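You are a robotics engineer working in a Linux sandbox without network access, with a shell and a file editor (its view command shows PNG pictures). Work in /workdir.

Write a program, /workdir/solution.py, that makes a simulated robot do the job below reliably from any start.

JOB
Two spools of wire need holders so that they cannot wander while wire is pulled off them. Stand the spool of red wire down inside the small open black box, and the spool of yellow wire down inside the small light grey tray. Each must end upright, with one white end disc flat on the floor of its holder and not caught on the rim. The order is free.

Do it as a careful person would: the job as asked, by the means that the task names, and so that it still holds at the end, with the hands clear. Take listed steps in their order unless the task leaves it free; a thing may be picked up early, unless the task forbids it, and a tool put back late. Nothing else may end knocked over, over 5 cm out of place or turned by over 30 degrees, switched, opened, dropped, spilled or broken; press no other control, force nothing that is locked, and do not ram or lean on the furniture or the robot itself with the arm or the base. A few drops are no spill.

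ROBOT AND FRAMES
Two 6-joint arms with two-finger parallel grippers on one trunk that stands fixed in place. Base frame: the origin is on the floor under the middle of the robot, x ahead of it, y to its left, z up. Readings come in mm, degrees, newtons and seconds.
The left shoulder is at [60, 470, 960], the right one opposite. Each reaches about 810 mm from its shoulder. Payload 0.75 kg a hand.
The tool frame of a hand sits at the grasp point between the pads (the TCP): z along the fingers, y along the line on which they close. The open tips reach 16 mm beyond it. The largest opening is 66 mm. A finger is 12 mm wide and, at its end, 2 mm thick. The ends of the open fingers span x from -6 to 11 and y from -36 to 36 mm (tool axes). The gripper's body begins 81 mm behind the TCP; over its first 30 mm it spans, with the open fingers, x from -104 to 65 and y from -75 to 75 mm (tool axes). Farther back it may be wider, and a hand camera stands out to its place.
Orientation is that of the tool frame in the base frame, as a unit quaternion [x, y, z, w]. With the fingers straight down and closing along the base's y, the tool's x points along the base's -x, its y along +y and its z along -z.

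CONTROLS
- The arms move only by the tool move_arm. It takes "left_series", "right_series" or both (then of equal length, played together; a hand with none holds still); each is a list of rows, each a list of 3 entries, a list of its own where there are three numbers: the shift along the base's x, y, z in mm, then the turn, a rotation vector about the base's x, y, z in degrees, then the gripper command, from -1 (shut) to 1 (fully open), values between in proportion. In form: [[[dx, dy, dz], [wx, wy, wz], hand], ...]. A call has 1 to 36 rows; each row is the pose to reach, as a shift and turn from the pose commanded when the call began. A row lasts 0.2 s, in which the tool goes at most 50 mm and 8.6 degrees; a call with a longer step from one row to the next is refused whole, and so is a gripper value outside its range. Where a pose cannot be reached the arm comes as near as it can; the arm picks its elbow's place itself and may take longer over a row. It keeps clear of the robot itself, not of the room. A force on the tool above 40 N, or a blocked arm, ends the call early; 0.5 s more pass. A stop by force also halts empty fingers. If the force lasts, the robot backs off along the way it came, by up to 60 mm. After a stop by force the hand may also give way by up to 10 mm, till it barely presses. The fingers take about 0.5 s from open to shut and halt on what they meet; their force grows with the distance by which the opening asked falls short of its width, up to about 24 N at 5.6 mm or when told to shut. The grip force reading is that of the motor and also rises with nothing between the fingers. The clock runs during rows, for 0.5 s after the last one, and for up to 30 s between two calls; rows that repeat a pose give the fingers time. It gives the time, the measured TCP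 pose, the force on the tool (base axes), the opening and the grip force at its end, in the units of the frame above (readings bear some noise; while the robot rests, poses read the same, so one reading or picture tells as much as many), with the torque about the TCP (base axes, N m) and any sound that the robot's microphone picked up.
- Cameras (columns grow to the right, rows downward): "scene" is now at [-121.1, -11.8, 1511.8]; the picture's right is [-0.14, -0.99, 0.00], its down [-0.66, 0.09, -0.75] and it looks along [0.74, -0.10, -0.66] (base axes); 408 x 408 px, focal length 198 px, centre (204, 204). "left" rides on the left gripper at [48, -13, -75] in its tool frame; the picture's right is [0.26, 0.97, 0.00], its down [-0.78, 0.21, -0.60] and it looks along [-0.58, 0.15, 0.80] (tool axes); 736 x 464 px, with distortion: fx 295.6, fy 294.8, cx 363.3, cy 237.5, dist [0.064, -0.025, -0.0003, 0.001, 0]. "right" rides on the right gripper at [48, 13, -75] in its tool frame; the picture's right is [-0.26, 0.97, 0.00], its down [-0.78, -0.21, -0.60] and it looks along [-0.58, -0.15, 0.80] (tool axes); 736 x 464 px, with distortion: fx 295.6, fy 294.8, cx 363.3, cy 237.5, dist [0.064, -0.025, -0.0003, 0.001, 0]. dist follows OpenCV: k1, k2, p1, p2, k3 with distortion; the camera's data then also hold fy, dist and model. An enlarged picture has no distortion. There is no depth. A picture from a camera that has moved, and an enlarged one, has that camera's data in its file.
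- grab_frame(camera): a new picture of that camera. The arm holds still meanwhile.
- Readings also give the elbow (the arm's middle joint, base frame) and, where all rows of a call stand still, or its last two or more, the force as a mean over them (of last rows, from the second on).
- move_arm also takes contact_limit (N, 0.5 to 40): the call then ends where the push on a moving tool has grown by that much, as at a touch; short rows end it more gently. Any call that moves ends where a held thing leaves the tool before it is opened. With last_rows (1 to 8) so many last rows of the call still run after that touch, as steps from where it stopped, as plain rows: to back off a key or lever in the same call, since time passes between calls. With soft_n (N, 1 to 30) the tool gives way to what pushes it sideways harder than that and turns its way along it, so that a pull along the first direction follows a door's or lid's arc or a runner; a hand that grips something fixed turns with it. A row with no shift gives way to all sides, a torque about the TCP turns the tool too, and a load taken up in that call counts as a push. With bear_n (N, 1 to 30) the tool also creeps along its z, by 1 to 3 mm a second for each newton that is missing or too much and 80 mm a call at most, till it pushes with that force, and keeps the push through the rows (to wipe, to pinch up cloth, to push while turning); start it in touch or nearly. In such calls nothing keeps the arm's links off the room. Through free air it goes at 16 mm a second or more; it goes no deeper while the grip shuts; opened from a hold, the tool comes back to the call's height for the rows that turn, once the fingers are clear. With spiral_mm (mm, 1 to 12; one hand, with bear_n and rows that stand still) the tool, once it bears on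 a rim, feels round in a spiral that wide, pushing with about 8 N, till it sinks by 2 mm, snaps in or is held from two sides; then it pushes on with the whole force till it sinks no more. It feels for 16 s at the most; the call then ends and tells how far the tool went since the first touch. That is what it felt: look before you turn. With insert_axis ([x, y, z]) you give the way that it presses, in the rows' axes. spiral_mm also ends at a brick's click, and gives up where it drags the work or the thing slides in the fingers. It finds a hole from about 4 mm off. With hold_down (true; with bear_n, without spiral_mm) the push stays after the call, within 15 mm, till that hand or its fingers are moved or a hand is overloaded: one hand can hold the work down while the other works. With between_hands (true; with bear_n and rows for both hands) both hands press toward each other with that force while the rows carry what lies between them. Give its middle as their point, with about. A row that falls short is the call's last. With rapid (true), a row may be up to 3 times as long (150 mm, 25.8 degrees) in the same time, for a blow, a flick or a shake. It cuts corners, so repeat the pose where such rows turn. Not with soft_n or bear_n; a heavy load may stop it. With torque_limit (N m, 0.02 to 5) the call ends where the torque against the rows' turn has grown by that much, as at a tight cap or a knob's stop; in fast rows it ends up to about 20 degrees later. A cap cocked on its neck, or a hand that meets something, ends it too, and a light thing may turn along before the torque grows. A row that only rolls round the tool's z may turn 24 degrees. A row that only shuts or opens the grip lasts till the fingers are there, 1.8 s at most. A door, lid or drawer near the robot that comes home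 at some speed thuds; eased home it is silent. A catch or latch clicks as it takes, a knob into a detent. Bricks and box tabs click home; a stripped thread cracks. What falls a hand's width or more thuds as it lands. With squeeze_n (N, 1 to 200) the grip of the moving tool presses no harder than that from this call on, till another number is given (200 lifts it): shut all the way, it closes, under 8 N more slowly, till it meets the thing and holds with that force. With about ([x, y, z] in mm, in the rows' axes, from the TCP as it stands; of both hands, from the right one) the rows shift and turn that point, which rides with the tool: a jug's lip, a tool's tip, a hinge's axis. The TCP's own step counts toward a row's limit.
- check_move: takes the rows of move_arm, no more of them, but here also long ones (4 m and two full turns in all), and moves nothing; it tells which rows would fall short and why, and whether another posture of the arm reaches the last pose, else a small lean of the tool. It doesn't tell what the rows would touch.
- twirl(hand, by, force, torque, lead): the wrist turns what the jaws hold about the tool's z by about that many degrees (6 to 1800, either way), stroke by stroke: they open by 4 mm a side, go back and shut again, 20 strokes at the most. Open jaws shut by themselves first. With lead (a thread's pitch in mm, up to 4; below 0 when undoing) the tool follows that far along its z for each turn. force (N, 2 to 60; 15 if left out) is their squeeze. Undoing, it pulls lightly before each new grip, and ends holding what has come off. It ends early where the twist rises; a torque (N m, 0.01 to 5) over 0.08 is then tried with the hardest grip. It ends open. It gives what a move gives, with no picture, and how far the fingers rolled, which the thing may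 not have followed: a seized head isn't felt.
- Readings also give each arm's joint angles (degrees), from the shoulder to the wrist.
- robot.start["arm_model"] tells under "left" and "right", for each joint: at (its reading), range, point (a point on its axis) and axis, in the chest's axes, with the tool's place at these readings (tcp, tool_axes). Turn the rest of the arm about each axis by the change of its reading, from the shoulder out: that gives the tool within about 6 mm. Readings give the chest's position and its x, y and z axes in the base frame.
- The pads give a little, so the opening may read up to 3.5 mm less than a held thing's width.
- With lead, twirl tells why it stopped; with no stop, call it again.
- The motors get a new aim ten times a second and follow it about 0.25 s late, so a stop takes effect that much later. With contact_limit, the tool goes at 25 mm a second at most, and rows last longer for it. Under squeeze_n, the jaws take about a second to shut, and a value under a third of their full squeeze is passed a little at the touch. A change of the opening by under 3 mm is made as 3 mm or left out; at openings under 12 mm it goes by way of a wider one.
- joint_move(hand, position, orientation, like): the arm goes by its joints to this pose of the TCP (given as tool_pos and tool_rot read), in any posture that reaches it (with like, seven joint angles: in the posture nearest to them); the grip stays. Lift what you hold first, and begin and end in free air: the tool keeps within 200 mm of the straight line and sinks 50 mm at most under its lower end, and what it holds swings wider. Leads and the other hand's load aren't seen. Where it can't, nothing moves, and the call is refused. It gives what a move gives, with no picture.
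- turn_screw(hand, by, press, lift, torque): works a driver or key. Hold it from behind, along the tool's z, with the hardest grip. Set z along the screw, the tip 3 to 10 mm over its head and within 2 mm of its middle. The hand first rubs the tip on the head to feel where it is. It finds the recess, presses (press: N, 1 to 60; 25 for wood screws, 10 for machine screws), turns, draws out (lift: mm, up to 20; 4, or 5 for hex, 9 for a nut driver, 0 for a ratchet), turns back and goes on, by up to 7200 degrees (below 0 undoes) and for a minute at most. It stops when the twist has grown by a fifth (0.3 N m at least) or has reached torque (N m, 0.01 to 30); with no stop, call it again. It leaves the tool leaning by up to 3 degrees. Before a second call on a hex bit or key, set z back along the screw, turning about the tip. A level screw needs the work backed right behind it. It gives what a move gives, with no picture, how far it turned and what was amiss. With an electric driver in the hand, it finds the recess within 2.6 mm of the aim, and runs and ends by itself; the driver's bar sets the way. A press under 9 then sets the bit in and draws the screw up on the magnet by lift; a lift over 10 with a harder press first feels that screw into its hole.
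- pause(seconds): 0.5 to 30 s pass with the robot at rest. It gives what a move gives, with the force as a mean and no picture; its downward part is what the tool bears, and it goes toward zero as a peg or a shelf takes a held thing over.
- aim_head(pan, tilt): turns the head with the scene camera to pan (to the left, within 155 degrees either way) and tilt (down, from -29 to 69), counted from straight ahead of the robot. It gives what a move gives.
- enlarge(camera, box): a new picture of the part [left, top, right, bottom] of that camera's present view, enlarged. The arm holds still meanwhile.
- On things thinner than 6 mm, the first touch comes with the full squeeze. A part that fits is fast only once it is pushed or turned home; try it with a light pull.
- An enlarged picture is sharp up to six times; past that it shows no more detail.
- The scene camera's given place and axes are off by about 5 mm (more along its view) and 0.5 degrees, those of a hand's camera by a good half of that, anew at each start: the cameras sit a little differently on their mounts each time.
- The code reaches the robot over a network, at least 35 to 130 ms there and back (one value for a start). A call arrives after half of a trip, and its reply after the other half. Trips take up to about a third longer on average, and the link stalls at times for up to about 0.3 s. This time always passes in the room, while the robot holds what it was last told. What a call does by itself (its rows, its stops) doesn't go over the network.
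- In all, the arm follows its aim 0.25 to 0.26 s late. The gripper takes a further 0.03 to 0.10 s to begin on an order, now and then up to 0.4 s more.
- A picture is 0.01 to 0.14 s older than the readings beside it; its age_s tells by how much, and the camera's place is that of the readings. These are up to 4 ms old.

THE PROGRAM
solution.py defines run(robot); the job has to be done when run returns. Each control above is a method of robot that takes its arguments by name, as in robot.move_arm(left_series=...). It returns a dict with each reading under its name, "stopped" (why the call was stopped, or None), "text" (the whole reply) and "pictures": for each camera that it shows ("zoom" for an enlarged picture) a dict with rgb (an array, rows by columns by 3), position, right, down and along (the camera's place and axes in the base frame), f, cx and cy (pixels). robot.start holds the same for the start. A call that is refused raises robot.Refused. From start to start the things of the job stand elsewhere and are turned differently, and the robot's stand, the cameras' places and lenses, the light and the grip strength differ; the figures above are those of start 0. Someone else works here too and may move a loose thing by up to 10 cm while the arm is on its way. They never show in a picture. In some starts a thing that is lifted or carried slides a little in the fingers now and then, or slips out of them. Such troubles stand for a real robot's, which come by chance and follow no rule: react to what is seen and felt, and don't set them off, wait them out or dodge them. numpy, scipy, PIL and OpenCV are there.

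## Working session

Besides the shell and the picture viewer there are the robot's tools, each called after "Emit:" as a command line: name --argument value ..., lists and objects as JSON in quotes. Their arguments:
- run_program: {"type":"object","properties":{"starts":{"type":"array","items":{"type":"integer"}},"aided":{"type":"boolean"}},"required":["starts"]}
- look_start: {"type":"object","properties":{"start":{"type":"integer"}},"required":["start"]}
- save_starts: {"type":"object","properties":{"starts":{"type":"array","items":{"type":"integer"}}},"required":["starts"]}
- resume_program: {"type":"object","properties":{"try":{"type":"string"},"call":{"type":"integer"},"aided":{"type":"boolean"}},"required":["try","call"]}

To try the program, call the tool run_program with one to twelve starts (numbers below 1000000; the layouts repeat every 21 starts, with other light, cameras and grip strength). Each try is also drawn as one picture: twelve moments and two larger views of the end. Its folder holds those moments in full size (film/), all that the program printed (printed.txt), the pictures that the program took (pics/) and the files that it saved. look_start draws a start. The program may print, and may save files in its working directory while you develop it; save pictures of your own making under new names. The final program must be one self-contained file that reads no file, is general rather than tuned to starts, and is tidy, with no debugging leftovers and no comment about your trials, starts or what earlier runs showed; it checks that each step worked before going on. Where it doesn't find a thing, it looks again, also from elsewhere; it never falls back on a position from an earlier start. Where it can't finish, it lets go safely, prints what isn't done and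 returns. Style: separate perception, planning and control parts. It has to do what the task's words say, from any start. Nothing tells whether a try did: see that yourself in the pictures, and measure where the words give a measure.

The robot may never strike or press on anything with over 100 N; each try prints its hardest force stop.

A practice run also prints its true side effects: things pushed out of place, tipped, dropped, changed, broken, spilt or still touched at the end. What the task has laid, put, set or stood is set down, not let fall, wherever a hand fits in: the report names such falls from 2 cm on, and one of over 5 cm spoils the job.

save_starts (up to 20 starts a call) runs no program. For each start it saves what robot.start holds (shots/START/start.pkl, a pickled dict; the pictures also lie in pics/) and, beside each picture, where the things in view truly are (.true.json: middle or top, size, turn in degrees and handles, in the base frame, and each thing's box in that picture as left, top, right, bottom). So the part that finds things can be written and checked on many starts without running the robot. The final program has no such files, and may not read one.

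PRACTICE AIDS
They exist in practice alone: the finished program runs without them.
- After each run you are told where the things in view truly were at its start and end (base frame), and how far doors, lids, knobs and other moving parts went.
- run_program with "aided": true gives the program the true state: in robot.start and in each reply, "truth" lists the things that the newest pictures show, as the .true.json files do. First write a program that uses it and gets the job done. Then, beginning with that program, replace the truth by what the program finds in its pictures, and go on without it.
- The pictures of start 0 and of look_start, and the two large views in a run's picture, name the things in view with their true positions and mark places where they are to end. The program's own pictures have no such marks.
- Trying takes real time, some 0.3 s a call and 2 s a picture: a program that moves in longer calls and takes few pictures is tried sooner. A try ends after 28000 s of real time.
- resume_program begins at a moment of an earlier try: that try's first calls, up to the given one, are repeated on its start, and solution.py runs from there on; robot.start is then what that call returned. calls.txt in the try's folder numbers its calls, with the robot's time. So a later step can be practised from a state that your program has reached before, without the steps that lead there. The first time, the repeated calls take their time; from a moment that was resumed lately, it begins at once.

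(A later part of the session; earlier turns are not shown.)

Emit:
run_program --starts '[210,211,212,213,214,215,216,217,218,219,220]'

```text
start 210: the program ran to its end; ended at 100 s after 60 calls; force stops 0; side effects: none; picture: runs/026_start210/film.png
truly, at the start (base frame, mm): red wire spool middle [426.0, 179.0, 779.0], turned 85.0 degrees; antistatic box top [568.0, 145.0, 762.0], turned -142.0 degrees; yellow wire spool middle [510.0, 23.0, 779.0], turned 119.0 degrees; offcut tray top [528.0, -206.0, 762.0], turned -178.0 degrees; antistatic box middle [568.0, 145.0, 775.0], turned -142.0 degrees; index card middle [625.0, 285.0, 760.0], turned -90.0 degrees; offcut tray middle [528.0, -206.0, 770.0], turned -178.0 degrees; ink pad middle [740.0, 185.0, 768.0], turned -90.0 degrees; rubber stamp middle [740.0, 300.0, 799.0], turned -90.0 degrees; antistatic brush middle [670.0, -115.0, 773.0], turned -15.0 degrees; green wire spool middle [715.0, 20.0, 779.0], turned -90.0 degrees; antistatic box lid middle [660.0, -230.0, 764.0], turned -90.0 degrees
truly, at the end (base frame, mm): red wire spool middle [569.0, 145.0, 781.0], turned 95.0 degrees; antistatic box top [568.0, 145.0, 762.0], turned -142.0 degrees; yellow wire spool middle [530.0, -205.0, 781.0], turned 132.0 degrees; offcut tray top [528.0, -206.0, 762.0], turned -178.0 degrees; offcut tray middle [528.0, -206.0, 770.0], turned -178.0 degrees
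truly, parts that move: flux remover spray trigger turns from 0 (shut) to 20 (open) degrees: -0 at the start, -0 to -0 on the way, -0 at the end
red spool in the black box: done
yellow spool in the grey tray: done

start 211: the program ran to its end; ended at 102 s after 67 calls; force stops 0; side effects: none; picture: runs/026_start211/film.png
truly, at the start (base frame, mm): red wire spool middle [348.0, 184.0, 779.0], turned -88.0 degrees; antistatic box top [510.0, 219.0, 762.0], turned 27.0 degrees; yellow wire spool middle [323.0, -40.0, 779.0], turned 57.0 degrees; offcut tray top [487.0, -85.0, 762.0], turned 76.0 degrees; antistatic box middle [510.0, 219.0, 775.0], turned 27.0 degrees; index card middle [575.0, 335.0, 760.0], turned -90.0 degrees; cable offcut middle [443.0, 480.0, 762.0], turned -90.0 degrees; cable offcut middle [473.0, 480.0, 762.0], turned -90.0 degrees; cable offcut middle [503.0, 480.0, 762.0], turned -90.0 degrees; ink pad middle [690.0, 235.0, 768.0], turned -90.0 degrees; offcut tray middle [487.0, -85.0, 770.0], turned 76.0 degrees; rubber stamp middle [690.0, 350.0, 799.0], turned -90.0 degrees; green wire spool middle [665.0, 70.0, 779.0], turned -90.0 degrees; antistatic brush middle [620.0, -65.0, 773.0], turned -15.0 degrees
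truly, at the end (base frame, mm): red wire spool middle [510.0, 219.0, 781.0], turned -82.0 degrees; antistatic box top [510.0, 219.0, 762.0], turned 27.0 degrees; yellow wire spool middle [487.0, -85.0, 781.0], turned 33.0 degrees; offcut tray top [487.0, -85.0, 762.0], turned 76.0 degrees; antistatic box middle [510.0, 219.0, 775.0], turned 27.0 degrees; index card middle [575.0, 335.0, 760.0], turned -90.0 degrees
truly, parts that move: flux remover spray trigger turns from 0 (shut) to 20 (open) degrees: -0 at the start, -0 to -0 on the way, -0 at the end
red spool in the black box: done
yellow spool in the grey tray: done

start 212: the program ran to its end; ended at 268 s after 162 calls; force stops 0; side effects: none; picture: runs/026_start212/film.png
truly, at the start (base frame, mm): red wire spool middle [355.0, 170.0, 779.0], turned -48.0 degrees; antistatic box top [464.0, 87.0, 762.0], turned 70.0 degrees; yellow wire spool middle [271.0, -58.0, 779.0], turned 13.0 degrees; offcut tray top [454.0, -65.0, 762.0], turned -126.0 degrees; offcut tray middle [454.0, -65.0, 770.0], turned -126.0 degrees; antistatic box middle [464.0, 87.0, 775.0], turned 70.0 degrees; antistatic brush middle [570.0, -115.0, 773.0], turned -15.0 degrees; antistatic box lid middle [560.0, -230.0, 764.0], turned -90.0 degrees; flux remover spray trigger middle [694.0, -96.0, 940.0], turned to -0.0 degrees (shut 0.0, open 20.0); index card middle [525.0, 285.0, 760.0], turned -90.0 degrees; cable offcut middle [393.0, 430.0, 762.0], turned -90.0 degrees; green wire spool middle [615.0, 20.0, 779.0], turned -90.0 degrees; ink pad middle [640.0, 185.0, 768.0], turned -90.0 degrees; cable offcut middle [423.0, 430.0, 762.0], turned -90.0 degrees; flux remover spray middle [705.0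, -125.0, 872.0], turned -70.0 degrees; cable offcut middle [453.0, 430.0, 762.0], turned -90.0 degrees
truly, at the end (base frame, mm): red wire spool middle [464.0, 86.0, 781.0], turned -21.0 degrees; antistatic box top [464.0, 87.0, 762.0], turned 70.0 degrees; yellow wire spool middle [455.0, -65.0, 781.0], turned 68.0 degrees; offcut tray top [454.0, -65.0, 762.0], turned -126.0 degrees; index card middle [525.0, 285.0, 760.0], turned -90.0 degrees; antistatic box lid middle [560.0, -230.0, 764.0], turned -90.0 degrees; antistatic box middle [464.0, 87.0, 775.0], turned 70.0 degrees; offcut tray middle [454.0, -65.0, 770.0], turned -126.0 degrees
truly, parts that move: flux remover spray trigger turns from 0 (shut) to 20 (open) degrees: -0 at the start, -0 to -0 on the way, -0 at the end
red spool: the spool is not to be seen where it was
yellow spool: stopped in row 7 (right hand): the held thing left the tool; the commanded pose is now the measured one
red spool: stopped in row 7 (left hand): the held thing left the tool; the commanded pose is now the measured one
yellow spool: stopped in row 6 (right hand): the held thing left the tool; the commanded pose is now the measured one
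red spool: stopped in row 7 (left hand): the held thing left the tool; the commanded pose is now the measured one
yellow spool: stopped in row 7 (right hand): the held thing left the tool; the commanded pose is now the measured one
red spool in the black box: done
yellow spool in the grey tray: done

start 213: the program ran to its end; ended at 95 s after 61 calls; force stops 0; side effects: none; picture: runs/026_start213/film.png
truly, at the start (base frame, mm): red wire spool middle [351.0, 206.0, 779.0], turned 8.0 degrees; antistatic box top [474.0, 152.0, 762.0], turned -34.0 degrees; yellow wire spool middle [322.0, -32.0, 779.0], turned -76.0 degrees; offcut tray top [417.0, -138.0, 762.0], turned 16.0 degrees; offcut tray middle [417.0, -138.0, 770.0], turned 16.0 degrees; antistatic box lid middle [560.0, -180.0, 764.0], turned -90.0 degrees; antistatic brush middle [570.0, -65.0, 773.0], turned -15.0 degrees; antistatic box middle [474.0, 152.0, 775.0], turned -34.0 degrees; flux remover spray trigger middle [695.0, -46.0, 940.0], turned to -0.0 degrees (shut 0.0, open 20.0); index card middle [525.0, 335.0, 760.0], turned -90.0 degrees; flux remover spray middle [705.0, -75.0, 872.0], turned -70.0 degrees; sponge middle [685.0, -185.0, 776.0]; cable offcut middle [393.0, 480.0, 762.0], turned -90.0 degrees; cable offcut middle [423.0, 480.0, 762.0], turned -90.0 degrees; ink pad middle [640.0, 235.0, 768.0], turned -90.0 degrees; green wire spool middle [615.0, 70.0, 779.0], turned -90.0 degrees
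truly, at the end (base frame, mm): red wire spool middle [476.0, 151.0, 781.0], turned -45.0 degrees; antistatic box top [474.0, 152.0, 762.0], turned -34.0 degrees; yellow wire spool middle [416.0, -137.0, 781.0], turned -94.0 degrees; offcut tray top [417.0, -138.0, 762.0], turned 16.0 degrees; index card middle [525.0, 335.0, 760.0], turned -90.0 degrees; offcut tray middle [417.0, -138.0, 770.0], turned 16.0 degrees; antistatic box middle [474.0, 152.0, 775.0], turned -34.0 degrees; antistatic box lid middle [560.0, -180.0, 764.0], turned -90.0 degrees; rubber stamp middle [640.0, 350.0, 799.0], turned -90.0 degrees
truly, parts that move: flux remover spray trigger turns from 0 (shut) to 20 (open) degrees: -0 at the start, -0 to -0 on the way, -0 at the end
red spool in the black box: done
yellow spool in the grey tray: done

start 214: the program ran to its end; ended at 145 s after 95 calls; force stops 0; side effects: none; picture: runs/026_start214/film.png
truly, at the start (base frame, mm): red wire spool middle [358.0, 163.0, 779.0], turned -74.0 degrees; antistatic box top [364.0, 45.0, 762.0], turned 23.0 degrees; yellow wire spool middle [314.0, -173.0, 779.0], turned -38.0 degrees; offcut tray top [444.0, -82.0, 762.0], turned 1.0 degrees; offcut tray middle [444.0, -82.0, 770.0], turned 1.0 degrees; antistatic box lid middle [560.0, -230.0, 764.0], turned -90.0 degrees; antistatic brush middle [570.0, -115.0, 773.0], turned -15.0 degrees; antistatic box middle [364.0, 45.0, 775.0], turned 23.0 degrees; flux remover spray trigger middle [694.0, -96.0, 940.0], turned to -0.0 degrees (shut 0.0, open 20.0); flux remover spray middle [705.0, -125.0, 872.0], turned -70.0 degrees; green wire spool middle [615.0, 20.0, 779.0], turned -90.0 degrees; sponge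 middle [685.0, -235.0, 776.0]; index card middle [525.0, 285.0, 760.0], turned -90.0 degrees; cable offcut middle [393.0, 430.0, 762.0], turned -90.0 degrees; ink pad middle [640.0, 185.0, 768.0], turned -90.0 degrees; cable offcut middle [423.0, 430.0, 762.0], turned -90.0 degrees
truly, at the end (base frame, mm): red wire spool middle [365.0, 44.0, 781.0], turned -96.0 degrees; antistatic box top [364.0, 45.0, 762.0], turned 23.0 degrees; yellow wire spool middle [444.0, -81.0, 781.0], turned -68.0 degrees; offcut tray top [444.0, -82.0, 762.0], turned 1.0 degrees; index card middle [525.0, 285.0, 760.0], turned -90.0 degrees; antistatic box lid middle [560.0, -230.0, 764.0], turned -90.0 degrees; antistatic box middle [364.0, 45.0, 775.0], turned 23.0 degrees; offcut tray middle [444.0, -82.0, 770.0], turned 1.0 degrees
truly, parts that move: flux remover spray trigger turns from 0 (shut) to 20 (open) degrees: -0 at the start, -0 to -0 on the way, -0 at the end
red spool: the spool is not to be seen where it was
yellow spool: stopped in row 7 (right hand): the held thing left the tool; the commanded pose is now the measured one
red spool in the black box: done
yellow spool in the grey tray: done

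start 215: the program ran to its end; ended at 93 s after 59 calls; force stops 0; side effects: none; picture: runs/026_start215/film.png
truly, at the start (base frame, mm): red wire spool middle [351.0, 152.0, 779.0], turned -90.0 degrees; antistatic box top [529.0, 136.0, 762.0], turned 167.0 degrees; yellow wire spool middle [307.0, -149.0, 779.0], turned 137.0 degrees; offcut tray top [490.0, -142.0, 762.0], turned -176.0 degrees; offcut tray middle [490.0, -142.0, 770.0], turned -176.0 degrees; antistatic box middle [529.0, 136.0, 775.0], turned 167.0 degrees; antistatic box lid middle [610.0, -230.0, 764.0], turned -90.0 degrees; antistatic brush middle [620.0, -115.0, 773.0], turned -15.0 degrees; index card middle [575.0, 285.0, 760.0], turned -90.0 degrees; flux remover spray trigger middle [744.0, -96.0, 940.0], turned to -0.0 degrees (shut 0.0, open 20.0); green wire spool middle [665.0, 20.0, 779.0], turned -90.0 degrees; cable offcut middle [443.0, 430.0, 762.0], turned -90.0 degrees; ink pad middle [690.0, 185.0, 768.0], turned -90.0 degrees; flux remover spray middle [755.0, -125.0, 872.0], turned -70.0 degrees; sponge middle [735.0, -235.0, 776.0]
truly, at the end (base frame, mm): red wire spool middle [529.0, 136.0, 781.0], turned -119.0 degrees; antistatic box top [529.0, 136.0, 762.0], turned 167.0 degrees; yellow wire spool middle [490.0, -141.0, 781.0], turned 119.0 degrees; offcut tray top [490.0, -142.0, 762.0], turned -176.0 degrees; offcut tray middle [490.0, -142.0, 770.0], turned -176.0 degrees; index card middle [575.0, 285.0, 760.0], turned -90.0 degrees; antistatic box middle [529.0, 136.0, 775.0], turned 167.0 degrees
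truly, parts that move: flux remover spray trigger turns from 0 (shut) to 20 (open) degrees: -0 at the start, -0 to -0 on the way, -0 at the end
red spool in the black box: done
yellow spool in the grey tray: done

start 216: the program ran to its end; ended at 144 s after 90 calls; force stops 0; side effects: none; picture: runs/026_start216/film.png
truly, at the start (base frame, mm): red wire spool middle [334.0, 41.0, 779.0], turned 4.0 degrees; antistatic box top [429.0, 115.0, 762.0], turned 68.0 degrees; yellow wire spool middle [252.0, -48.0, 779.0], turned 149.0 degrees; offcut tray top [376.0, -198.0, 762.0], turned 75.0 degrees; antistatic box middle [429.0, 115.0, 775.0], turned 68.0 degrees; offcut tray middle [376.0, -198.0, 770.0], turned 75.0 degrees; index card middle [525.0, 285.0, 760.0], turned -90.0 degrees; green wire spool middle [615.0, 20.0, 779.0], turned -90.0 degrees; ink pad middle [640.0, 185.0, 768.0], turned -90.0 degrees; antistatic brush middle [570.0, -115.0, 773.0], turned -15.0 degrees; antistatic box lid middle [560.0, -230.0, 764.0], turned -90.0 degrees; flux remover spray trigger middle [694.0, -96.0, 940.0], turned to -0.0 degrees (shut 0.0, open 20.0); cable offcut middle [393.0, 430.0, 762.0], turned -90.0 degrees; rubber stamp middle [640.0, 300.0, 799.0], turned -90.0 degrees; cable offcut middle [423.0, 430.0, 762.0], turned -90.0 degrees; cable offcut middle [453.0, 430.0, 762.0], turned -90.0 degrees
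truly, at the end (base frame, mm): red wire spool middle [430.0, 115.0, 781.0], turned 9.0 degrees; antistatic box top [429.0, 115.0, 762.0], turned 68.0 degrees; yellow wire spool middle [377.0, -197.0, 781.0], turned 70.0 degrees; offcut tray top [376.0, -198.0, 762.0], turned 75.0 degrees; offcut tray middle [376.0, -198.0, 770.0], turned 75.0 degrees; index card middle [525.0, 285.0, 760.0], turned -90.0 degrees; antistatic box middle [429.0, 115.0, 775.0], turned 68.0 degrees; antistatic box lid middle [560.0, -230.0, 764.0], turned -90.0 degrees
truly, parts that move: flux remover spray trigger turns from 0 (shut) to 20 (open) degrees: -0 at the start, -0 to -0 on the way, -0 at the end
red spool: the spool is not to be seen where it was
yellow spool: stopped in row 10 (right hand): the held thing left the tool; the commanded pose is now the measured one
red spool in the black box: done
yellow spool in the grey tray: done

start 217: the program ran to its end; ended at 154 s after 97 calls; force stops 0; side effects: none; picture: runs/026_start217/film.png
truly, at the start (base frame, mm): red wire spool middle [456.0, 232.0, 779.0], turned 87.0 degrees; antistatic box top [391.0, 114.0, 762.0], turned -156.0 degrees; yellow wire spool middle [333.0, -61.0, 779.0], turned -81.0 degrees; offcut tray top [482.0, -92.0, 762.0], turned 41.0 degrees; antistatic box middle [391.0, 114.0, 775.0], turned -156.0 degrees; offcut tray middle [482.0, -92.0, 770.0], turned 41.0 degrees; index card middle [575.0, 335.0, 760.0], turned -90.0 degrees; green wire spool middle [665.0, 70.0, 779.0], turned -90.0 degrees; antistatic brush middle [620.0, -65.0, 773.0], turned -15.0 degrees; ink pad middle [690.0, 235.0, 768.0], turned -90.0 degrees
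truly, at the end (base frame, mm): red wire spool middle [390.0, 111.0, 781.0], turned 55.0 degrees; antistatic box top [390.0, 112.0, 762.0], turned -156.0 degrees; yellow wire spool middle [483.0, -90.0, 781.0], turned -113.0 degrees; offcut tray top [482.0, -92.0, 762.0], turned 41.0 degrees; antistatic box middle [390.0, 112.0, 775.0], turned -156.0 degrees; index card middle [575.0, 335.0, 760.0], turned -90.0 degrees; offcut tray middle [482.0, -92.0, 770.0], turned 41.0 degrees
truly, parts that move: flux remover spray trigger turns from 0 (shut) to 20 (open) degrees: -0 at the start, -0 to -0 on the way, -0 at the end
red spool: stopped in row 7 (left hand): the held thing left the tool; the commanded pose is now the measured one
yellow spool: stopped in row 7 (right hand): the held thing left the tool; the commanded pose is now the measured one
red spool in the black box: done
yellow spool in the grey tray: done

start 218: the program ran to its end; ended at 134 s after 82 calls; force stops 0; side effects: none; picture: runs/026_start218/film.png
truly, at the start (base frame, mm): red wire spool middle [392.0, 75.0, 779.0], turned 107.0 degrees; antistatic box top [543.0, 173.0, 762.0], turned -1.0 degrees; yellow wire spool middle [388.0, -79.0, 779.0], turned -140.0 degrees; offcut tray top [504.0, -32.0, 762.0], turned 79.0 degrees; antistatic box middle [543.0, 173.0, 775.0], turned -1.0 degrees; index card middle [575.0, 335.0, 760.0], turned -90.0 degrees; ink pad middle [690.0, 235.0, 768.0], turned -90.0 degrees; offcut tray middle [504.0, -32.0, 770.0], turned 79.0 degrees; cable offcut middle [443.0, 480.0, 762.0], turned -90.0 degrees; cable offcut middle [473.0, 480.0, 762.0], turned -90.0 degrees; green wire spool middle [665.0, 70.0, 779.0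], turned -90.0 degrees; cable offcut middle [503.0, 480.0, 762.0], turned -90.0 degrees; rubber stamp middle [690.0, 350.0, 799.0], turned -90.0 degrees; antistatic brush middle [620.0, -65.0, 773.0], turned -15.0 degrees; antistatic box lid middle [610.0, -180.0, 764.0], turned -90.0 degrees; flux remover spray trigger middle [745.0, -46.0, 940.0], turned to -0.0 degrees (shut 0.0, open 20.0)
truly, at the end (base frame, mm): red wire spool middle [543.0, 173.0, 781.0], turned 6.0 degrees; antistatic box top [543.0, 173.0, 762.0], turned -1.0 degrees; yellow wire spool middle [504.0, -32.0, 781.0], turned -144.0 degrees; offcut tray top [504.0, -32.0, 762.0], turned 79.0 degrees; index card middle [575.0, 335.0, 760.0], turned -90.0 degrees; antistatic box middle [543.0, 173.0, 775.0], turned -1.0 degrees
truly, parts that move: flux remover spray trigger turns from 0 (shut) to 20 (open) degrees: -0 at the start, -0 to -0 on the way, -0 at the end
red spool: stopped in row 8 (left hand): the held thing left the tool; the commanded pose is now the measured one
red spool in the black box: done
yellow spool in the grey tray: done

start 219: the program ran to its end; ended at 109 s after 69 calls; force stops 0; side effects: none; picture: runs/026_start219/film.png
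truly, at the start (base frame, mm): red wire spool middle [348.0, 153.0, 779.0], turned -53.0 degrees; antistatic box top [454.0, 93.0, 762.0], turned -174.0 degrees; yellow wire spool middle [412.0, -73.0, 779.0], turned -57.0 degrees; offcut tray top [487.0, -179.0, 762.0], turned 74.0 degrees; antistatic box middle [454.0, 93.0, 775.0], turned -174.0 degrees; index card middle [575.0, 285.0, 760.0], turned -90.0 degrees; cable offcut middle [443.0, 430.0, 762.0], turned -90.0 degrees; cable offcut middle [473.0, 430.0, 762.0], turned -90.0 degrees; ink pad middle [690.0, 185.0, 768.0], turned -90.0 degrees; offcut tray middle [487.0, -179.0, 770.0], turned 74.0 degrees; rubber stamp middle [690.0, 300.0, 799.0], turned -90.0 degrees; green wire spool middle [665.0, 20.0, 779.0], turned -90.0 degrees; antistatic brush middle [620.0, -115.0, 773.0], turned -15.0 degrees
truly, at the end (base frame, mm): red wire spool middle [454.0, 93.0, 781.0], turned -96.0 degrees; antistatic box top [454.0, 93.0, 762.0], turned -174.0 degrees; yellow wire spool middle [488.0, -178.0, 781.0], turned -69.0 degrees; offcut tray top [487.0, -179.0, 762.0], turned 74.0 degrees; offcut tray middle [487.0, -179.0, 770.0], turned 74.0 degrees; index card middle [575.0, 285.0, 760.0], turned -90.0 degrees; antistatic box middle [454.0, 93.0, 775.0], turned -174.0 degrees
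truly, parts that move: flux remover spray trigger turns from 0 (shut) to 20 (open) degrees: -0 at the start, -0 to -0 on the way, -0 at the end
red spool: the spool is not to be seen where it was
red spool in the black box: done
yellow spool in the grey tray: done

start 220: the program ran to its end; ended at 95 s after 59 calls; force stops 0; side effects: none; picture: runs/026_start220/film.png
truly, at the start (base frame, mm): red wire spool middle [281.0, 57.0, 779.0], turned -134.0 degrees; antistatic box top [486.0, 120.0, 762.0], turned 62.0 degrees; yellow wire spool middle [362.0, -111.0, 779.0], turned 100.0 degrees; offcut tray top [459.0, -23.0, 762.0], turned -80.0 degrees; index card middle [525.0, 335.0, 760.0], turned -90.0 degrees; antistatic box middle [486.0, 120.0, 775.0], turned 62.0 degrees; ink pad middle [640.0, 235.0, 768.0], turned -90.0 degrees; rubber stamp middle [640.0, 350.0, 799.0], turned -90.0 degrees; cable offcut middle [453.0, 480.0, 762.0], turned -90.0 degrees; cable offcut middle [423.0, 480.0, 762.0], turned -90.0 degrees; offcut tray middle [459.0, -23.0, 770.0], turned -80.0 degrees; cable offcut middle [393.0, 480.0, 762.0], turned -90.0 degrees; green wire spool middle [615.0, 70.0, 779.0], turned -90.0 degrees; antistatic box lid middle [560.0, -180.0, 764.0], turned -90.0 degrees; antistatic brush middle [570.0, -65.0, 773.0], turned -15.0 degrees; black patched board middle [750.0, 210.0, 764.0], turned -96.0 degrees
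truly, at the end (base frame, mm): red wire spool middle [486.0, 123.0, 781.0], turned -129.0 degrees; antistatic box top [486.0, 120.0, 762.0], turned 62.0 degrees; yellow wire spool middle [460.0, -22.0, 781.0], turned 100.0 degrees; offcut tray top [459.0, -23.0, 762.0], turned -80.0 degrees; index card middle [525.0, 335.0, 760.0], turned -90.0 degrees; antistatic box middle [486.0, 120.0, 775.0], turned 62.0 degrees; antistatic box lid middle [560.0, -180.0, 764.0], turned -90.0 degrees
truly, parts that move: flux remover spray trigger turns from 0 (shut) to 20 (open) degrees: -0 at the start, -0 to -0 on the way, -0 at the end
red spool in the black box: done
yellow spool in the grey tray: done
```

Emit:
run_program --starts '[221,222,223,224,225,226,227,228,229,230]'

```text
start 221: the program ran to its end; ended at 96 s after 60 calls; force stops 0; side effects: none; picture: runs/027_start221/film.png
truly, at the start (base frame, mm): red wire spool middle [296.0, -5.0, 779.0], turned 108.0 degrees; antistatic box top [475.0, 36.0, 762.0], turned -45.0 degrees; yellow wire spool middle [366.0, -164.0, 779.0], turned 10.0 degrees; offcut tray top [474.0, -86.0, 762.0], turned -84.0 degrees; antistatic box middle [475.0, 36.0, 775.0], turned -45.0 degrees; index card middle [525.0, 185.0, 760.0], turned -90.0 degrees; offcut tray middle [474.0, -86.0, 770.0], turned -84.0 degrees; cable offcut middle [393.0, 330.0, 762.0], turned -90.0 degrees; cable offcut middle [423.0, 330.0, 762.0], turned -90.0 degrees; antistatic brush middle [570.0, -215.0, 773.0], turned -15.0 degrees; cable offcut middle [453.0, 330.0, 762.0], turned -90.0 degrees; antistatic box lid middle [560.0, -330.0, 764.0], turned -90.0 degrees; flux remover spray trigger middle [695.0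, -196.0, 940.0], turned to -0.0 degrees (shut 0.0, open 20.0); ink pad middle [640.0, 85.0, 768.0], turned -90.0 degrees; rubber stamp middle [640.0, 200.0, 799.0], turned -90.0 degrees; green wire spool middle [615.0, -80.0, 779.0], turned -90.0 degrees
truly, at the end (base frame, mm): red wire spool middle [474.0, 33.0, 781.0], turned 67.0 degrees; antistatic box top [475.0, 36.0, 762.0], turned -45.0 degrees; yellow wire spool middle [475.0, -85.0, 781.0], turned 10.0 degrees; offcut tray top [474.0, -86.0, 762.0], turned -84.0 degrees; antistatic box lid middle [560.0, -330.0, 764.0], turned -90.0 degrees; index card middle [525.0, 185.0, 760.0], turned -90.0 degrees; antistatic brush middle [570.0, -215.0, 773.0], turned -15.0 degrees; offcut tray middle [474.0, -86.0, 770.0], turned -84.0 degrees
truly, parts that move: flux remover spray trigger turns from 0 (shut) to 20 (open) degrees: -0 at the start, -0 to -0 on the way, -0 at the end
red spool in the black box: done
yellow spool in the grey tray: done

start 222: the program ran to its end; ended at 94 s after 59 calls; force stops 0; side effects: none; picture: runs/027_start222/film.png
truly, at the start (base frame, mm): red wire spool middle [337.0, 166.0, 779.0], turned -175.0 degrees; antistatic box top [434.0, 105.0, 762.0], turned -63.0 degrees; yellow wire spool middle [317.0, -66.0, 779.0], turned 119.0 degrees; offcut tray top [379.0, -210.0, 762.0], turned -104.0 degrees; offcut tray middle [379.0, -210.0, 770.0], turned -104.0 degrees; antistatic box middle [434.0, 105.0, 775.0], turned -63.0 degrees; antistatic brush middle [570.0, -115.0, 773.0], turned -15.0 degrees; antistatic box lid middle [560.0, -230.0, 764.0], turned -90.0 degrees; flux remover spray trigger middle [694.0, -96.0, 940.0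], turned to -0.0 degrees (shut 0.0, open 20.0); index card middle [525.0, 285.0, 760.0], turned -90.0 degrees; green wire spool middle [615.0, 20.0, 779.0], turned -90.0 degrees; flux remover spray middle [705.0, -125.0, 872.0], turned -70.0 degrees; ink pad middle [640.0, 185.0, 768.0], turned -90.0 degrees; cable offcut middle [393.0, 430.0, 762.0], turned -90.0 degrees; cable offcut middle [423.0, 430.0, 762.0], turned -90.0 degrees; cable offcut middle [453.0, 430.0, 762.0], turned -90.0 degrees
truly, at the end (base frame, mm): red wire spool middle [434.0, 104.0, 781.0], turned -123.0 degrees; antistatic box top [434.0, 105.0, 762.0], turned -63.0 degrees; yellow wire spool middle [382.0, -210.0, 781.0], turned 96.0 degrees; offcut tray top [379.0, -210.0, 762.0], turned -104.0 degrees; cable offcut middle [453.0, 430.0, 762.0], turned -90.0 degrees; offcut tray middle [379.0, -210.0, 770.0], turned -104.0 degrees; index card middle [525.0, 285.0, 760.0], turned -90.0 degrees; antistatic box middle [434.0, 105.0, 775.0], turned -63.0 degrees; antistatic box lid middle [560.0, -230.0, 764.0], turned -90.0 degrees
truly, parts that move: flux remover spray trigger turns from 0 (shut) to 20 (open) degrees: -0 at the start, -0 to -0 on the way, -0 at the end
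red spool in the black box: done
yellow spool in the grey tray: done

start 223: the program ran to its end; ended at 95 s after 61 calls; force stops 0; side effects: none; picture: runs/027_start223/film.png
truly, at the start (base frame, mm): red wire spool middle [415.0, 204.0, 779.0], turned -169.0 degrees; antistatic box top [385.0, 92.0, 762.0], turned -22.0 degrees; yellow wire spool middle [247.0, 19.0, 779.0], turned -160.0 degrees; offcut tray top [377.0, -186.0, 762.0], turned 121.0 degrees; offcut tray middle [377.0, -186.0, 770.0], turned 121.0 degrees; antistatic box middle [385.0, 92.0, 775.0], turned -22.0 degrees; antistatic brush middle [570.0, -115.0, 773.0], turned -15.0 degrees; antistatic box lid middle [560.0, -230.0, 764.0], turned -90.0 degrees; flux remover spray trigger middle [695.0, -96.0, 940.0], turned to -0.0 degrees (shut 0.0, open 20.0); index card middle [525.0, 285.0, 760.0], turned -90.0 degrees; green wire spool middle [615.0, 20.0, 779.0], turned -90.0 degrees; cable offcut middle [393.0, 430.0, 762.0], turned -90.0 degrees; flux remover spray middle [705.0, -125.0, 872.0], turned -70.0 degrees; ink pad middle [640.0, 185.0, 768.0], turned -90.0 degrees; sponge middle [685.0, -235.0, 776.0]; rubber stamp middle [640.0, 300.0, 799.0], turned -90.0 degrees
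truly, at the end (base frame, mm): red wire spool middle [384.0, 93.0, 781.0], turned 143.0 degrees; antistatic box top [385.0, 92.0, 762.0], turned -22.0 degrees; yellow wire spool middle [377.0, -186.0, 781.0], turned 175.0 degrees; offcut tray top [377.0, -186.0, 762.0], turned 121.0 degrees; offcut tray middle [377.0, -186.0, 770.0], turned 121.0 degrees; index card middle [525.0, 285.0, 760.0], turned -90.0 degrees; antistatic box middle [385.0, 92.0, 775.0], turned -22.0 degrees; antistatic box lid middle [560.0, -230.0, 764.0], turned -90.0 degrees
truly, parts that move: flux remover spray trigger turns from 0 (shut) to 20 (open) degrees: -0 at the start, -0 to -0 on the way, -0 at the end
red spool in the black box: done
yellow spool in the grey tray: done

start 224: the program ran to its end; ended at 93 s after 59 calls; force stops 0; side effects: none; picture: runs/027_start224/film.png
truly, at the start (base frame, mm): red wire spool middle [447.0, 171.0, 779.0], turned -80.0 degrees; antistatic box top [355.0, 82.0, 762.0], turned 82.0 degrees; yellow wire spool middle [315.0, -192.0, 779.0], turned -8.0 degrees; offcut tray top [443.0, -84.0, 762.0], turned 97.0 degrees; antistatic box middle [355.0, 82.0, 775.0], turned 82.0 degrees; offcut tray middle [443.0, -84.0, 770.0], turned 97.0 degrees; index card middle [525.0, 285.0, 760.0], turned -90.0 degrees; antistatic box lid middle [560.0, -230.0, 764.0], turned -90.0 degrees; antistatic brush middle [570.0, -115.0, 773.0], turned -15.0 degrees; ink pad middle [640.0, 185.0, 768.0], turned -90.0 degrees; green wire spool middle [615.0, 20.0, 779.0], turned -90.0 degrees; flux remover spray trigger middle [694.0, -96.0, 940.0], turned to -0.0 degrees (shut 0.0, open 20.0); cable offcut middle [393.0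, 430.0, 762.0], turned -90.0 degrees; rubber stamp middle [640.0, 300.0, 799.0], turned -90.0 degrees; cable offcut middle [423.0, 430.0, 762.0], turned -90.0 degrees; cable offcut middle [453.0, 430.0, 762.0], turned -90.0 degrees
truly, at the end (base frame, mm): red wire spool middle [356.0, 82.0, 781.0], turned -80.0 degrees; antistatic box top [355.0, 82.0, 762.0], turned 82.0 degrees; yellow wire spool middle [444.0, -83.0, 781.0], turned -12.0 degrees; offcut tray top [443.0, -84.0, 762.0], turned 97.0 degrees; index card middle [525.0, 285.0, 760.0], turned -90.0 degrees; antistatic box middle [355.0, 82.0, 775.0], turned 82.0 degrees; antistatic box lid middle [560.0, -230.0, 764.0], turned -90.0 degrees; offcut tray middle [443.0, -84.0, 770.0], turned 97.0 degrees
truly, parts that move: flux remover spray trigger turns from 0 (shut) to 20 (open) degrees: -0 at the start, -0 to -0 on the way, -0 at the end
red spool in the black box: done
yellow spool in the grey tray: done

start 225: the program ran to its end; ended at 94 s after 59 calls; force stops 0; side effects: none; picture: runs/027_start225/film.png
truly, at the start (base frame, mm): red wire spool middle [437.0, 170.0, 779.0], turned -170.0 degrees; antistatic box top [457.0, 38.0, 762.0], turned -84.0 degrees; yellow wire spool middle [372.0, -40.0, 779.0], turned -12.0 degrees; offcut tray top [479.0, -140.0, 762.0], turned -15.0 degrees; offcut tray middle [479.0, -140.0, 770.0], turned -15.0 degrees; antistatic box middle [457.0, 38.0, 775.0], turned -84.0 degrees; antistatic box lid middle [610.0, -180.0, 764.0], turned -90.0 degrees; antistatic brush middle [620.0, -65.0, 773.0], turned -15.0 degrees; index card middle [575.0, 335.0, 760.0], turned -90.0 degrees; flux remover spray trigger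 middle [745.0, -46.0, 940.0], turned to -0.0 degrees (shut 0.0, open 20.0); cable offcut middle [443.0, 480.0, 762.0], turned -90.0 degrees
truly, at the end (base frame, mm): red wire spool middle [458.0, 38.0, 781.0], turned -152.0 degrees; antistatic box top [457.0, 38.0, 762.0], turned -84.0 degrees; yellow wire spool middle [479.0, -140.0, 781.0], turned -30.0 degrees; offcut tray top [479.0, -140.0, 762.0], turned -15.0 degrees; offcut tray middle [479.0, -140.0, 770.0], turned -15.0 degrees; index card middle [575.0, 335.0, 760.0], turned -90.0 degrees
truly, parts that move: flux remover spray trigger turns from 0 (shut) to 20 (open) degrees: -0 at the start, -0 to -0 on the way, -0 at the end
red spool in the black box: done
yellow spool in the grey tray: done

start 226: the program ran to its end; ended at 97 s after 61 calls; force stops 0; side effects: none; picture: runs/027_start226/film.png
truly, at the start (base frame, mm): red wire spool middle [312.0, 190.0, 779.0], turned -76.0 degrees; antistatic box top [473.0, 63.0, 762.0], turned -74.0 degrees; yellow wire spool middle [339.0, -134.0, 779.0], turned -53.0 degrees; offcut tray top [456.0, -189.0, 762.0], turned 11.0 degrees; antistatic box middle [473.0, 63.0, 775.0], turned -74.0 degrees; offcut tray middle [456.0, -189.0, 770.0], turned 11.0 degrees; index card middle [525.0, 285.0, 760.0], turned -90.0 degrees; antistatic brush middle [570.0, -115.0, 773.0], turned -15.0 degrees; antistatic box lid middle [560.0, -230.0, 764.0], turned -90.0 degrees; cable offcut middle [393.0, 430.0, 762.0], turned -90.0 degrees; ink pad middle [640.0, 185.0, 768.0], turned -90.0 degrees; green wire spool middle [615.0, 20.0, 779.0], turned -90.0 degrees; cable offcut middle [423.0, 430.0, 762.0], turned -90.0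 degrees; flux remover spray trigger middle [694.0, -96.0, 940.0], turned to -0.0 degrees (shut 0.0, open 20.0); rubber stamp middle [640.0, 300.0, 799.0], turned -90.0 degrees
truly, at the end (base frame, mm): red wire spool middle [473.0, 63.0, 781.0], turned -35.0 degrees; antistatic box top [473.0, 63.0, 762.0], turned -74.0 degrees; yellow wire spool middle [456.0, -189.0, 781.0], turned -66.0 degrees; offcut tray top [456.0, -189.0, 762.0], turned 11.0 degrees; offcut tray middle [456.0, -189.0, 770.0], turned 11.0 degrees; index card middle [525.0, 285.0, 760.0], turned -90.0 degrees; antistatic box lid middle [560.0, -230.0, 764.0], turned -90.0 degrees
truly, parts that move: flux remover spray trigger turns from 0 (shut) to 20 (open) degrees: -0 at the start, -0 to -0 on the way, -0 at the end
red spool in the black box: done
yellow spool in the grey tray: done

start 227: the program ran to its end; ended at 145 s after 79 calls; force stops 0; side effects: none; picture: runs/027_start227/film.png
truly, at the start (base frame, mm): red wire spool middle [247.0, 29.0, 779.0], turned -87.0 degrees; antistatic box top [489.0, 87.0, 762.0], turned -84.0 degrees; yellow wire spool middle [320.0, -79.0, 779.0], turned -154.0 degrees; offcut tray top [426.0, -212.0, 762.0], turned -168.0 degrees; offcut tray middle [426.0, -212.0, 770.0], turned -168.0 degrees; antistatic box lid middle [560.0, -230.0, 764.0], turned -90.0 degrees; antistatic box middle [489.0, 87.0, 775.0], turned -84.0 degrees; antistatic brush middle [570.0, -115.0, 773.0], turned -15.0 degrees; flux remover spray trigger middle [694.0, -96.0, 940.0], turned to -0.0 degrees (shut 0.0, open 20.0); flux remover spray middle [705.0, -125.0, 872.0], turned -70.0 degrees; sponge middle [685.0, -235.0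, 776.0]
truly, at the end (base frame, mm): red wire spool middle [489.0, 87.0, 781.0], turned -38.0 degrees; antistatic box top [488.0, 87.0, 762.0], turned -84.0 degrees; yellow wire spool middle [425.0, -210.0, 781.0], turned -177.0 degrees; offcut tray top [426.0, -212.0, 762.0], turned -168.0 degrees; cable offcut middle [393.0, 430.0, 762.0], turned -90.0 degrees; cable offcut middle [423.0, 430.0, 762.0], turned -90.0 degrees; cable offcut middle [453.0, 430.0, 762.0], turned -90.0 degrees; offcut tray middle [426.0, -212.0, 770.0], turned -168.0 degrees; index card middle [525.0, 285.0, 760.0], turned -90.0 degrees; antistatic box lid middle [560.0, -230.0, 764.0], turned -90.0 degrees; antistatic box middle [488.0, 87.0, 775.0], turned -84.0 degrees
truly, parts that move: flux remover spray trigger turns from 0 (shut) to 20 (open) degrees: -0 at the start, -0 to -0 on the way, -0 at the end
red spool in the black box: done
yellow spool in the grey tray: done

start 228: the program ran to its end; ended at 122 s after 74 calls; force stops 0; side effects: none; picture: runs/027_start228/film.png
truly, at the start (base frame, mm): red wire spool middle [323.0, 39.0, 779.0], turned 57.0 degrees; antistatic box top [460.0, 158.0, 762.0], turned -85.0 degrees; yellow wire spool middle [432.0, -79.0, 779.0], turned 92.0 degrees; offcut tray top [346.0, -175.0, 762.0], turned -32.0 degrees; antistatic box middle [460.0, 158.0, 775.0], turned -85.0 degrees; offcut tray middle [346.0, -175.0, 770.0], turned -32.0 degrees; index card middle [525.0, 285.0, 760.0], turned -90.0 degrees; green wire spool middle [615.0, 20.0, 779.0], turned -90.0 degrees; antistatic brush middle [570.0, -115.0, 773.0], turned -15.0 degrees; ink pad middle [640.0, 185.0, 768.0], turned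 -90.0 degrees; antistatic box lid middle [560.0, -230.0, 764.0], turned -90.0 degrees; flux remover spray trigger middle [695.0, -96.0, 940.0], turned to -0.0 degrees (shut 0.0, open 20.0); cable offcut middle [393.0, 430.0, 762.0], turned -90.0 degrees; cable offcut middle [423.0, 430.0, 762.0], turned -90.0 degrees; rubber stamp middle [640.0, 300.0, 799.0], turned -90.0 degrees; cable offcut middle [453.0, 430.0, 762.0], turned -90.0 degrees
truly, at the end (base frame, mm): red wire spool middle [460.0, 157.0, 781.0], turned 99.0 degrees; antistatic box top [460.0, 158.0, 762.0], turned -85.0 degrees; yellow wire spool middle [347.0, -174.0, 781.0], turned 123.0 degrees; offcut tray top [346.0, -175.0, 762.0], turned -32.0 degrees; offcut tray middle [346.0, -175.0, 770.0], turned -32.0 degrees; index card middle [525.0, 285.0, 760.0], turned -90.0 degrees; antistatic box middle [460.0, 158.0, 775.0], turned -85.0 degrees; antistatic box lid middle [560.0, -230.0, 764.0], turned -90.0 degrees
truly, parts that move: flux remover spray trigger turns from 0 (shut) to 20 (open) degrees: -0 at the start, -0 to -0 on the way, -0 at the end
yellow spool: the spool is not to be seen where it was
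red spool in the black box: done
yellow spool in the grey tray: done

start 229: the program ran to its end; ended at 137 s after 80 calls; force stops 0; side effects: none; picture: runs/027_start229/film.png
truly, at the start (base frame, mm): red wire spool middle [430.0, 97.0, 779.0], turned -51.0 degrees; antistatic box top [573.0, 151.0, 762.0], turned 161.0 degrees; yellow wire spool middle [375.0, -170.0, 779.0], turned 48.0 degrees; offcut tray top [454.0, -19.0, 762.0], turned 144.0 degrees; antistatic box middle [573.0, 151.0, 775.0], turned 161.0 degrees; cable offcut middle [493.0, 430.0, 762.0], turned -90.0 degrees; index card middle [625.0, 285.0, 760.0], turned -90.0 degrees; cable offcut middle [523.0, 430.0, 762.0], turned -90.0 degrees; rubber stamp middle [740.0, 300.0, 799.0], turned -90.0 degrees; ink pad middle [740.0, 185.0, 768.0], turned -90.0 degrees; offcut tray middle [454.0, -19.0, 770.0], turned 144.0 degrees; green wire spool middle [715.0, 20.0, 779.0], turned -90.0 degrees; blue lithium cell middle [830.0, 360.0, 771.0], turned -90.0 degrees; pink lithium cell middle [830.0, 392.0, 771.0], turned -90.0 degrees; cell tray middle [830.0, 410.0, 767.0], turned -90.0 degrees; purple lithium cell middle [830.0, 424.0, 771.0], turned -90.0 degrees
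truly, at the end (base frame, mm): red wire spool middle [574.0, 148.0, 781.0], turned -126.0 degrees; antistatic box top [573.0, 151.0, 762.0], turned 161.0 degrees; yellow wire spool middle [455.0, -19.0, 781.0], turned 54.0 degrees; offcut tray top [454.0, -19.0, 762.0], turned 144.0 degrees
truly, parts that move: flux remover spray trigger turns from 0 (shut) to 20 (open) degrees: -0 at the start, -0 to -0 on the way, -0 at the end
red spool: stopped in row 10 (left hand): the held thing left the tool; the commanded pose is now the measured one
red spool in the black box: done
yellow spool in the grey tray: done

start 230: the program ran to its end; ended at 150 s after 93 calls; force stops 0; side effects: none; picture: runs/027_start230/film.png
truly, at the start (base frame, mm): red wire spool middle [448.0, -38.0, 779.0], turned 87.0 degrees; antistatic box top [517.0, 119.0, 762.0], turned 171.0 degrees; yellow wire spool middle [369.0, -64.0, 779.0], turned -156.0 degrees; offcut tray top [514.0, -173.0, 762.0], turned -77.0 degrees; offcut tray middle [514.0, -173.0, 770.0], turned -77.0 degrees; antistatic box lid middle [610.0, -280.0, 764.0], turned -90.0 degrees; antistatic box middle [517.0, 119.0, 775.0], turned 171.0 degrees; antistatic brush middle [620.0, -165.0, 773.0], turned -15.0 degrees; flux remover spray trigger middle [744.0, -146.0, 940.0], turned to -0.0 degrees (shut 0.0, open 20.0); index card middle [575.0, 235.0, 760.0], turned -90.0 degrees; cable offcut middle [443.0, 380.0, 762.0], turned -90.0 degrees; flux remover spray middle [755.0, -175.0, 872.0], turned -70.0 degrees; sponge middle [735.0, -285.0, 776.0]; green wire spool middle [665.0, -30.0, 779.0], turned -90.0 degrees; ink pad middle [690.0, 135.0, 768.0], turned -90.0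 degrees
truly, at the end (base frame, mm): red wire spool middle [519.0, 118.0, 781.0], turned 27.0 degrees; antistatic box top [517.0, 119.0, 762.0], turned 171.0 degrees; yellow wire spool middle [513.0, -173.0, 781.0], turned -174.0 degrees; offcut tray top [514.0, -173.0, 762.0], turned -77.0 degrees; offcut tray middle [514.0, -173.0, 770.0], turned -77.0 degrees; index card middle [575.0, 235.0, 760.0], turned -90.0 degrees; antistatic box middle [517.0, 119.0, 775.0], turned 171.0 degrees; antistatic box lid middle [610.0, -280.0, 764.0], turned -90.0 degrees
truly, parts that move: flux remover spray trigger turns from 0 (shut) to 20 (open) degrees: -0 at the start, -0 to -0 on the way, -0 at the end
red spool: the black box is not to be seen where it was
red spool in the black box: done
yellow spool in the grey tray: done
```

```bash
cd /workdir; ls; wc -l solution.py; ls runs | tail -30; cat runs/027_start230/printed.txt | head -80
```

```text
dev
lay.py
pics
runs
shots
solution.py
start0
1467 solution.py
024_start16
024_start17
024_start18
024_start19
024_start20
025_start128
025_start140
025_start143
025_start146
026_start210
026_start211
026_start212
026_start213
026_start214
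026_start215
026_start216
026_start217
026_start218
026_start219
026_start220
027_start221
027_start222
027_start223
027_start224
027_start225
027_start226
027_start227
027_start228
027_start229
027_start230
red spool: the black box is not to be seen where it was
red spool in the black box: done
yellow spool in the grey tray: done
```

```bash
cd /workdir; ls runs/027_start230 runs/027_start230/pics; cat runs/027_start230/calls.txt | cut -c1-160 | head -100
```

```text
runs/027_start230:
calls.txt
film
film.png
pics
printed.txt
solution.py

runs/027_start230/pics:
000_left.json
000_left.png
000_right.json
000_right.png
000_scene.json
000_scene.png
002_scene.json
002_scene.png
006_zoom.json
006_zoom.png
007_zoom.json
007_zoom.png
008_zoom.json
008_zoom.png
011_left.json
011_left.png
013_left.json
013_left.png
015_left.json
015_left.png
018_left.json
018_left.png
020_left.json
020_left.png
025_left.json
025_left.png
028_left.json
028_left.png
030_left.json
030_left.png
033_left.json
033_left.png
035_zoom.json
035_zoom.png
037_left.json
037_left.png
047_zoom.json
047_zoom.png
048_zoom.json
048_zoom.png
049_zoom.json
049_zoom.png
052_right.json
052_right.png
054_right.json
054_right.png
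056_right.json
056_right.png
059_right.json
059_right.png
064_right.json
064_right.png
066_right.json
066_right.png
069_right.json
069_right.png
071_right.json
071_right.png
077_right.json
077_right.png
080_zoom.json
080_zoom.png
081_zoom.json
081_zoom.png
082_zoom.json
082_zoom.png
085_left.json
085_left.png
087_left.json
087_left.png
089_left.json
089_left.png
092_left.json
092_left.png
095_left.json
095_left.png
098_left.json
098_left.png
100_left.json
100_left.png
102_left.json
102_left.png
108_left.json
108_left.png
111_zoom.json
111_zoom.png
112_zoom.json
112_zoom.png
113_zoom.json
113_zoom.png
1 1.2 s aim_head
2 1.3 s grab_frame
3 5.1 s move_arm
4 8.5 s move_arm
5 8.6 s enlarge
6 9.1 s enlarge
7 10.2 s enlarge
8 18.4 s move_arm
9 18.5 s grab_frame
10 21.2 s move_arm
11 21.3 s grab_frame
12 22.9 s move_arm
13 23.0 s grab_frame
14 25.0 s move_arm
15 25.1 s grab_frame
16 27.0 s move_arm
17 27.0 s grab_frame
18 28.5 s move_arm
19 30.5 s move_arm
20 32.3 s move_arm
21 32.3 s grab_frame
22 35.8 s move_arm
23 35.9 s grab_frame
24 38.9 s move_arm
25 39.0 s grab_frame
26 41.3 s move_arm
27 41.4 s grab_frame
28 43.7 s pause
29 43.8 s enlarge
30 46.0 s move_arm
31 46.1 s grab_frame
32 49.2 s move_arm
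33 51.1 s move_arm
34 52.9 s move_arm
35 55.2 s move_arm
36 57.4 s move_arm
37 61.5 s move_arm
38 61.6 s enlarge
39 62.1 s enlarge
40 63.0 s enlarge
41 71.0 s move_arm
42 71.1 s grab_frame
43 73.7 s move_arm
44 73.8 s grab_frame
45 75.9 s move_arm
46 75.9 s grab_frame
47 77.8 s move_arm
48 77.8 s grab_frame
49 79.3 s move_arm
50 81.3 s move_arm
51 82.9 s move_arm
52 83.0 s grab_frame
53 86.4 s move_arm
54 86.5 s grab_frame
55 89.4 s move_arm
56 89.5 s grab_frame
57 91.8 s move_arm
58 91.9 s grab_frame
59 94.2 s move_arm
60 95.8 s move_arm
61 97.2 s move_arm
62 99.4 s move_arm
63 99.6 s grab_frame
64 104.8 s move_arm
65 104.9 s enlarge
66 105.5 s enlarge
67 106.7 s enlarge
68 115.2 s move_arm
69 115.3 s grab_frame
70 117.8 s move_arm
71 117.9 s grab_frame
72 119.9 s move_arm
73 120.0 s grab_frame
74 121.8 s move_arm
75 121.9 s grab_frame
76 123.6 s move_arm
77 125.5 s move_arm
78 125.6 s grab_frame
79 129.5 s move_arm
80 129.5 s grab_frame
81 132.3 s move_arm
82 132.4 s grab_frame
83 134.9 s move_arm
84 135.0 s grab_frame
85 137.2 s move_arm
86 139.0 s move_arm
87 140.4 s move_arm
88 142.6 s move_arm
89 142.7 s grab_frame
90 148.5 s move_arm
91 148.6 s enlarge
92 149.2 s enlarge
93 150.4 s enlarge
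```

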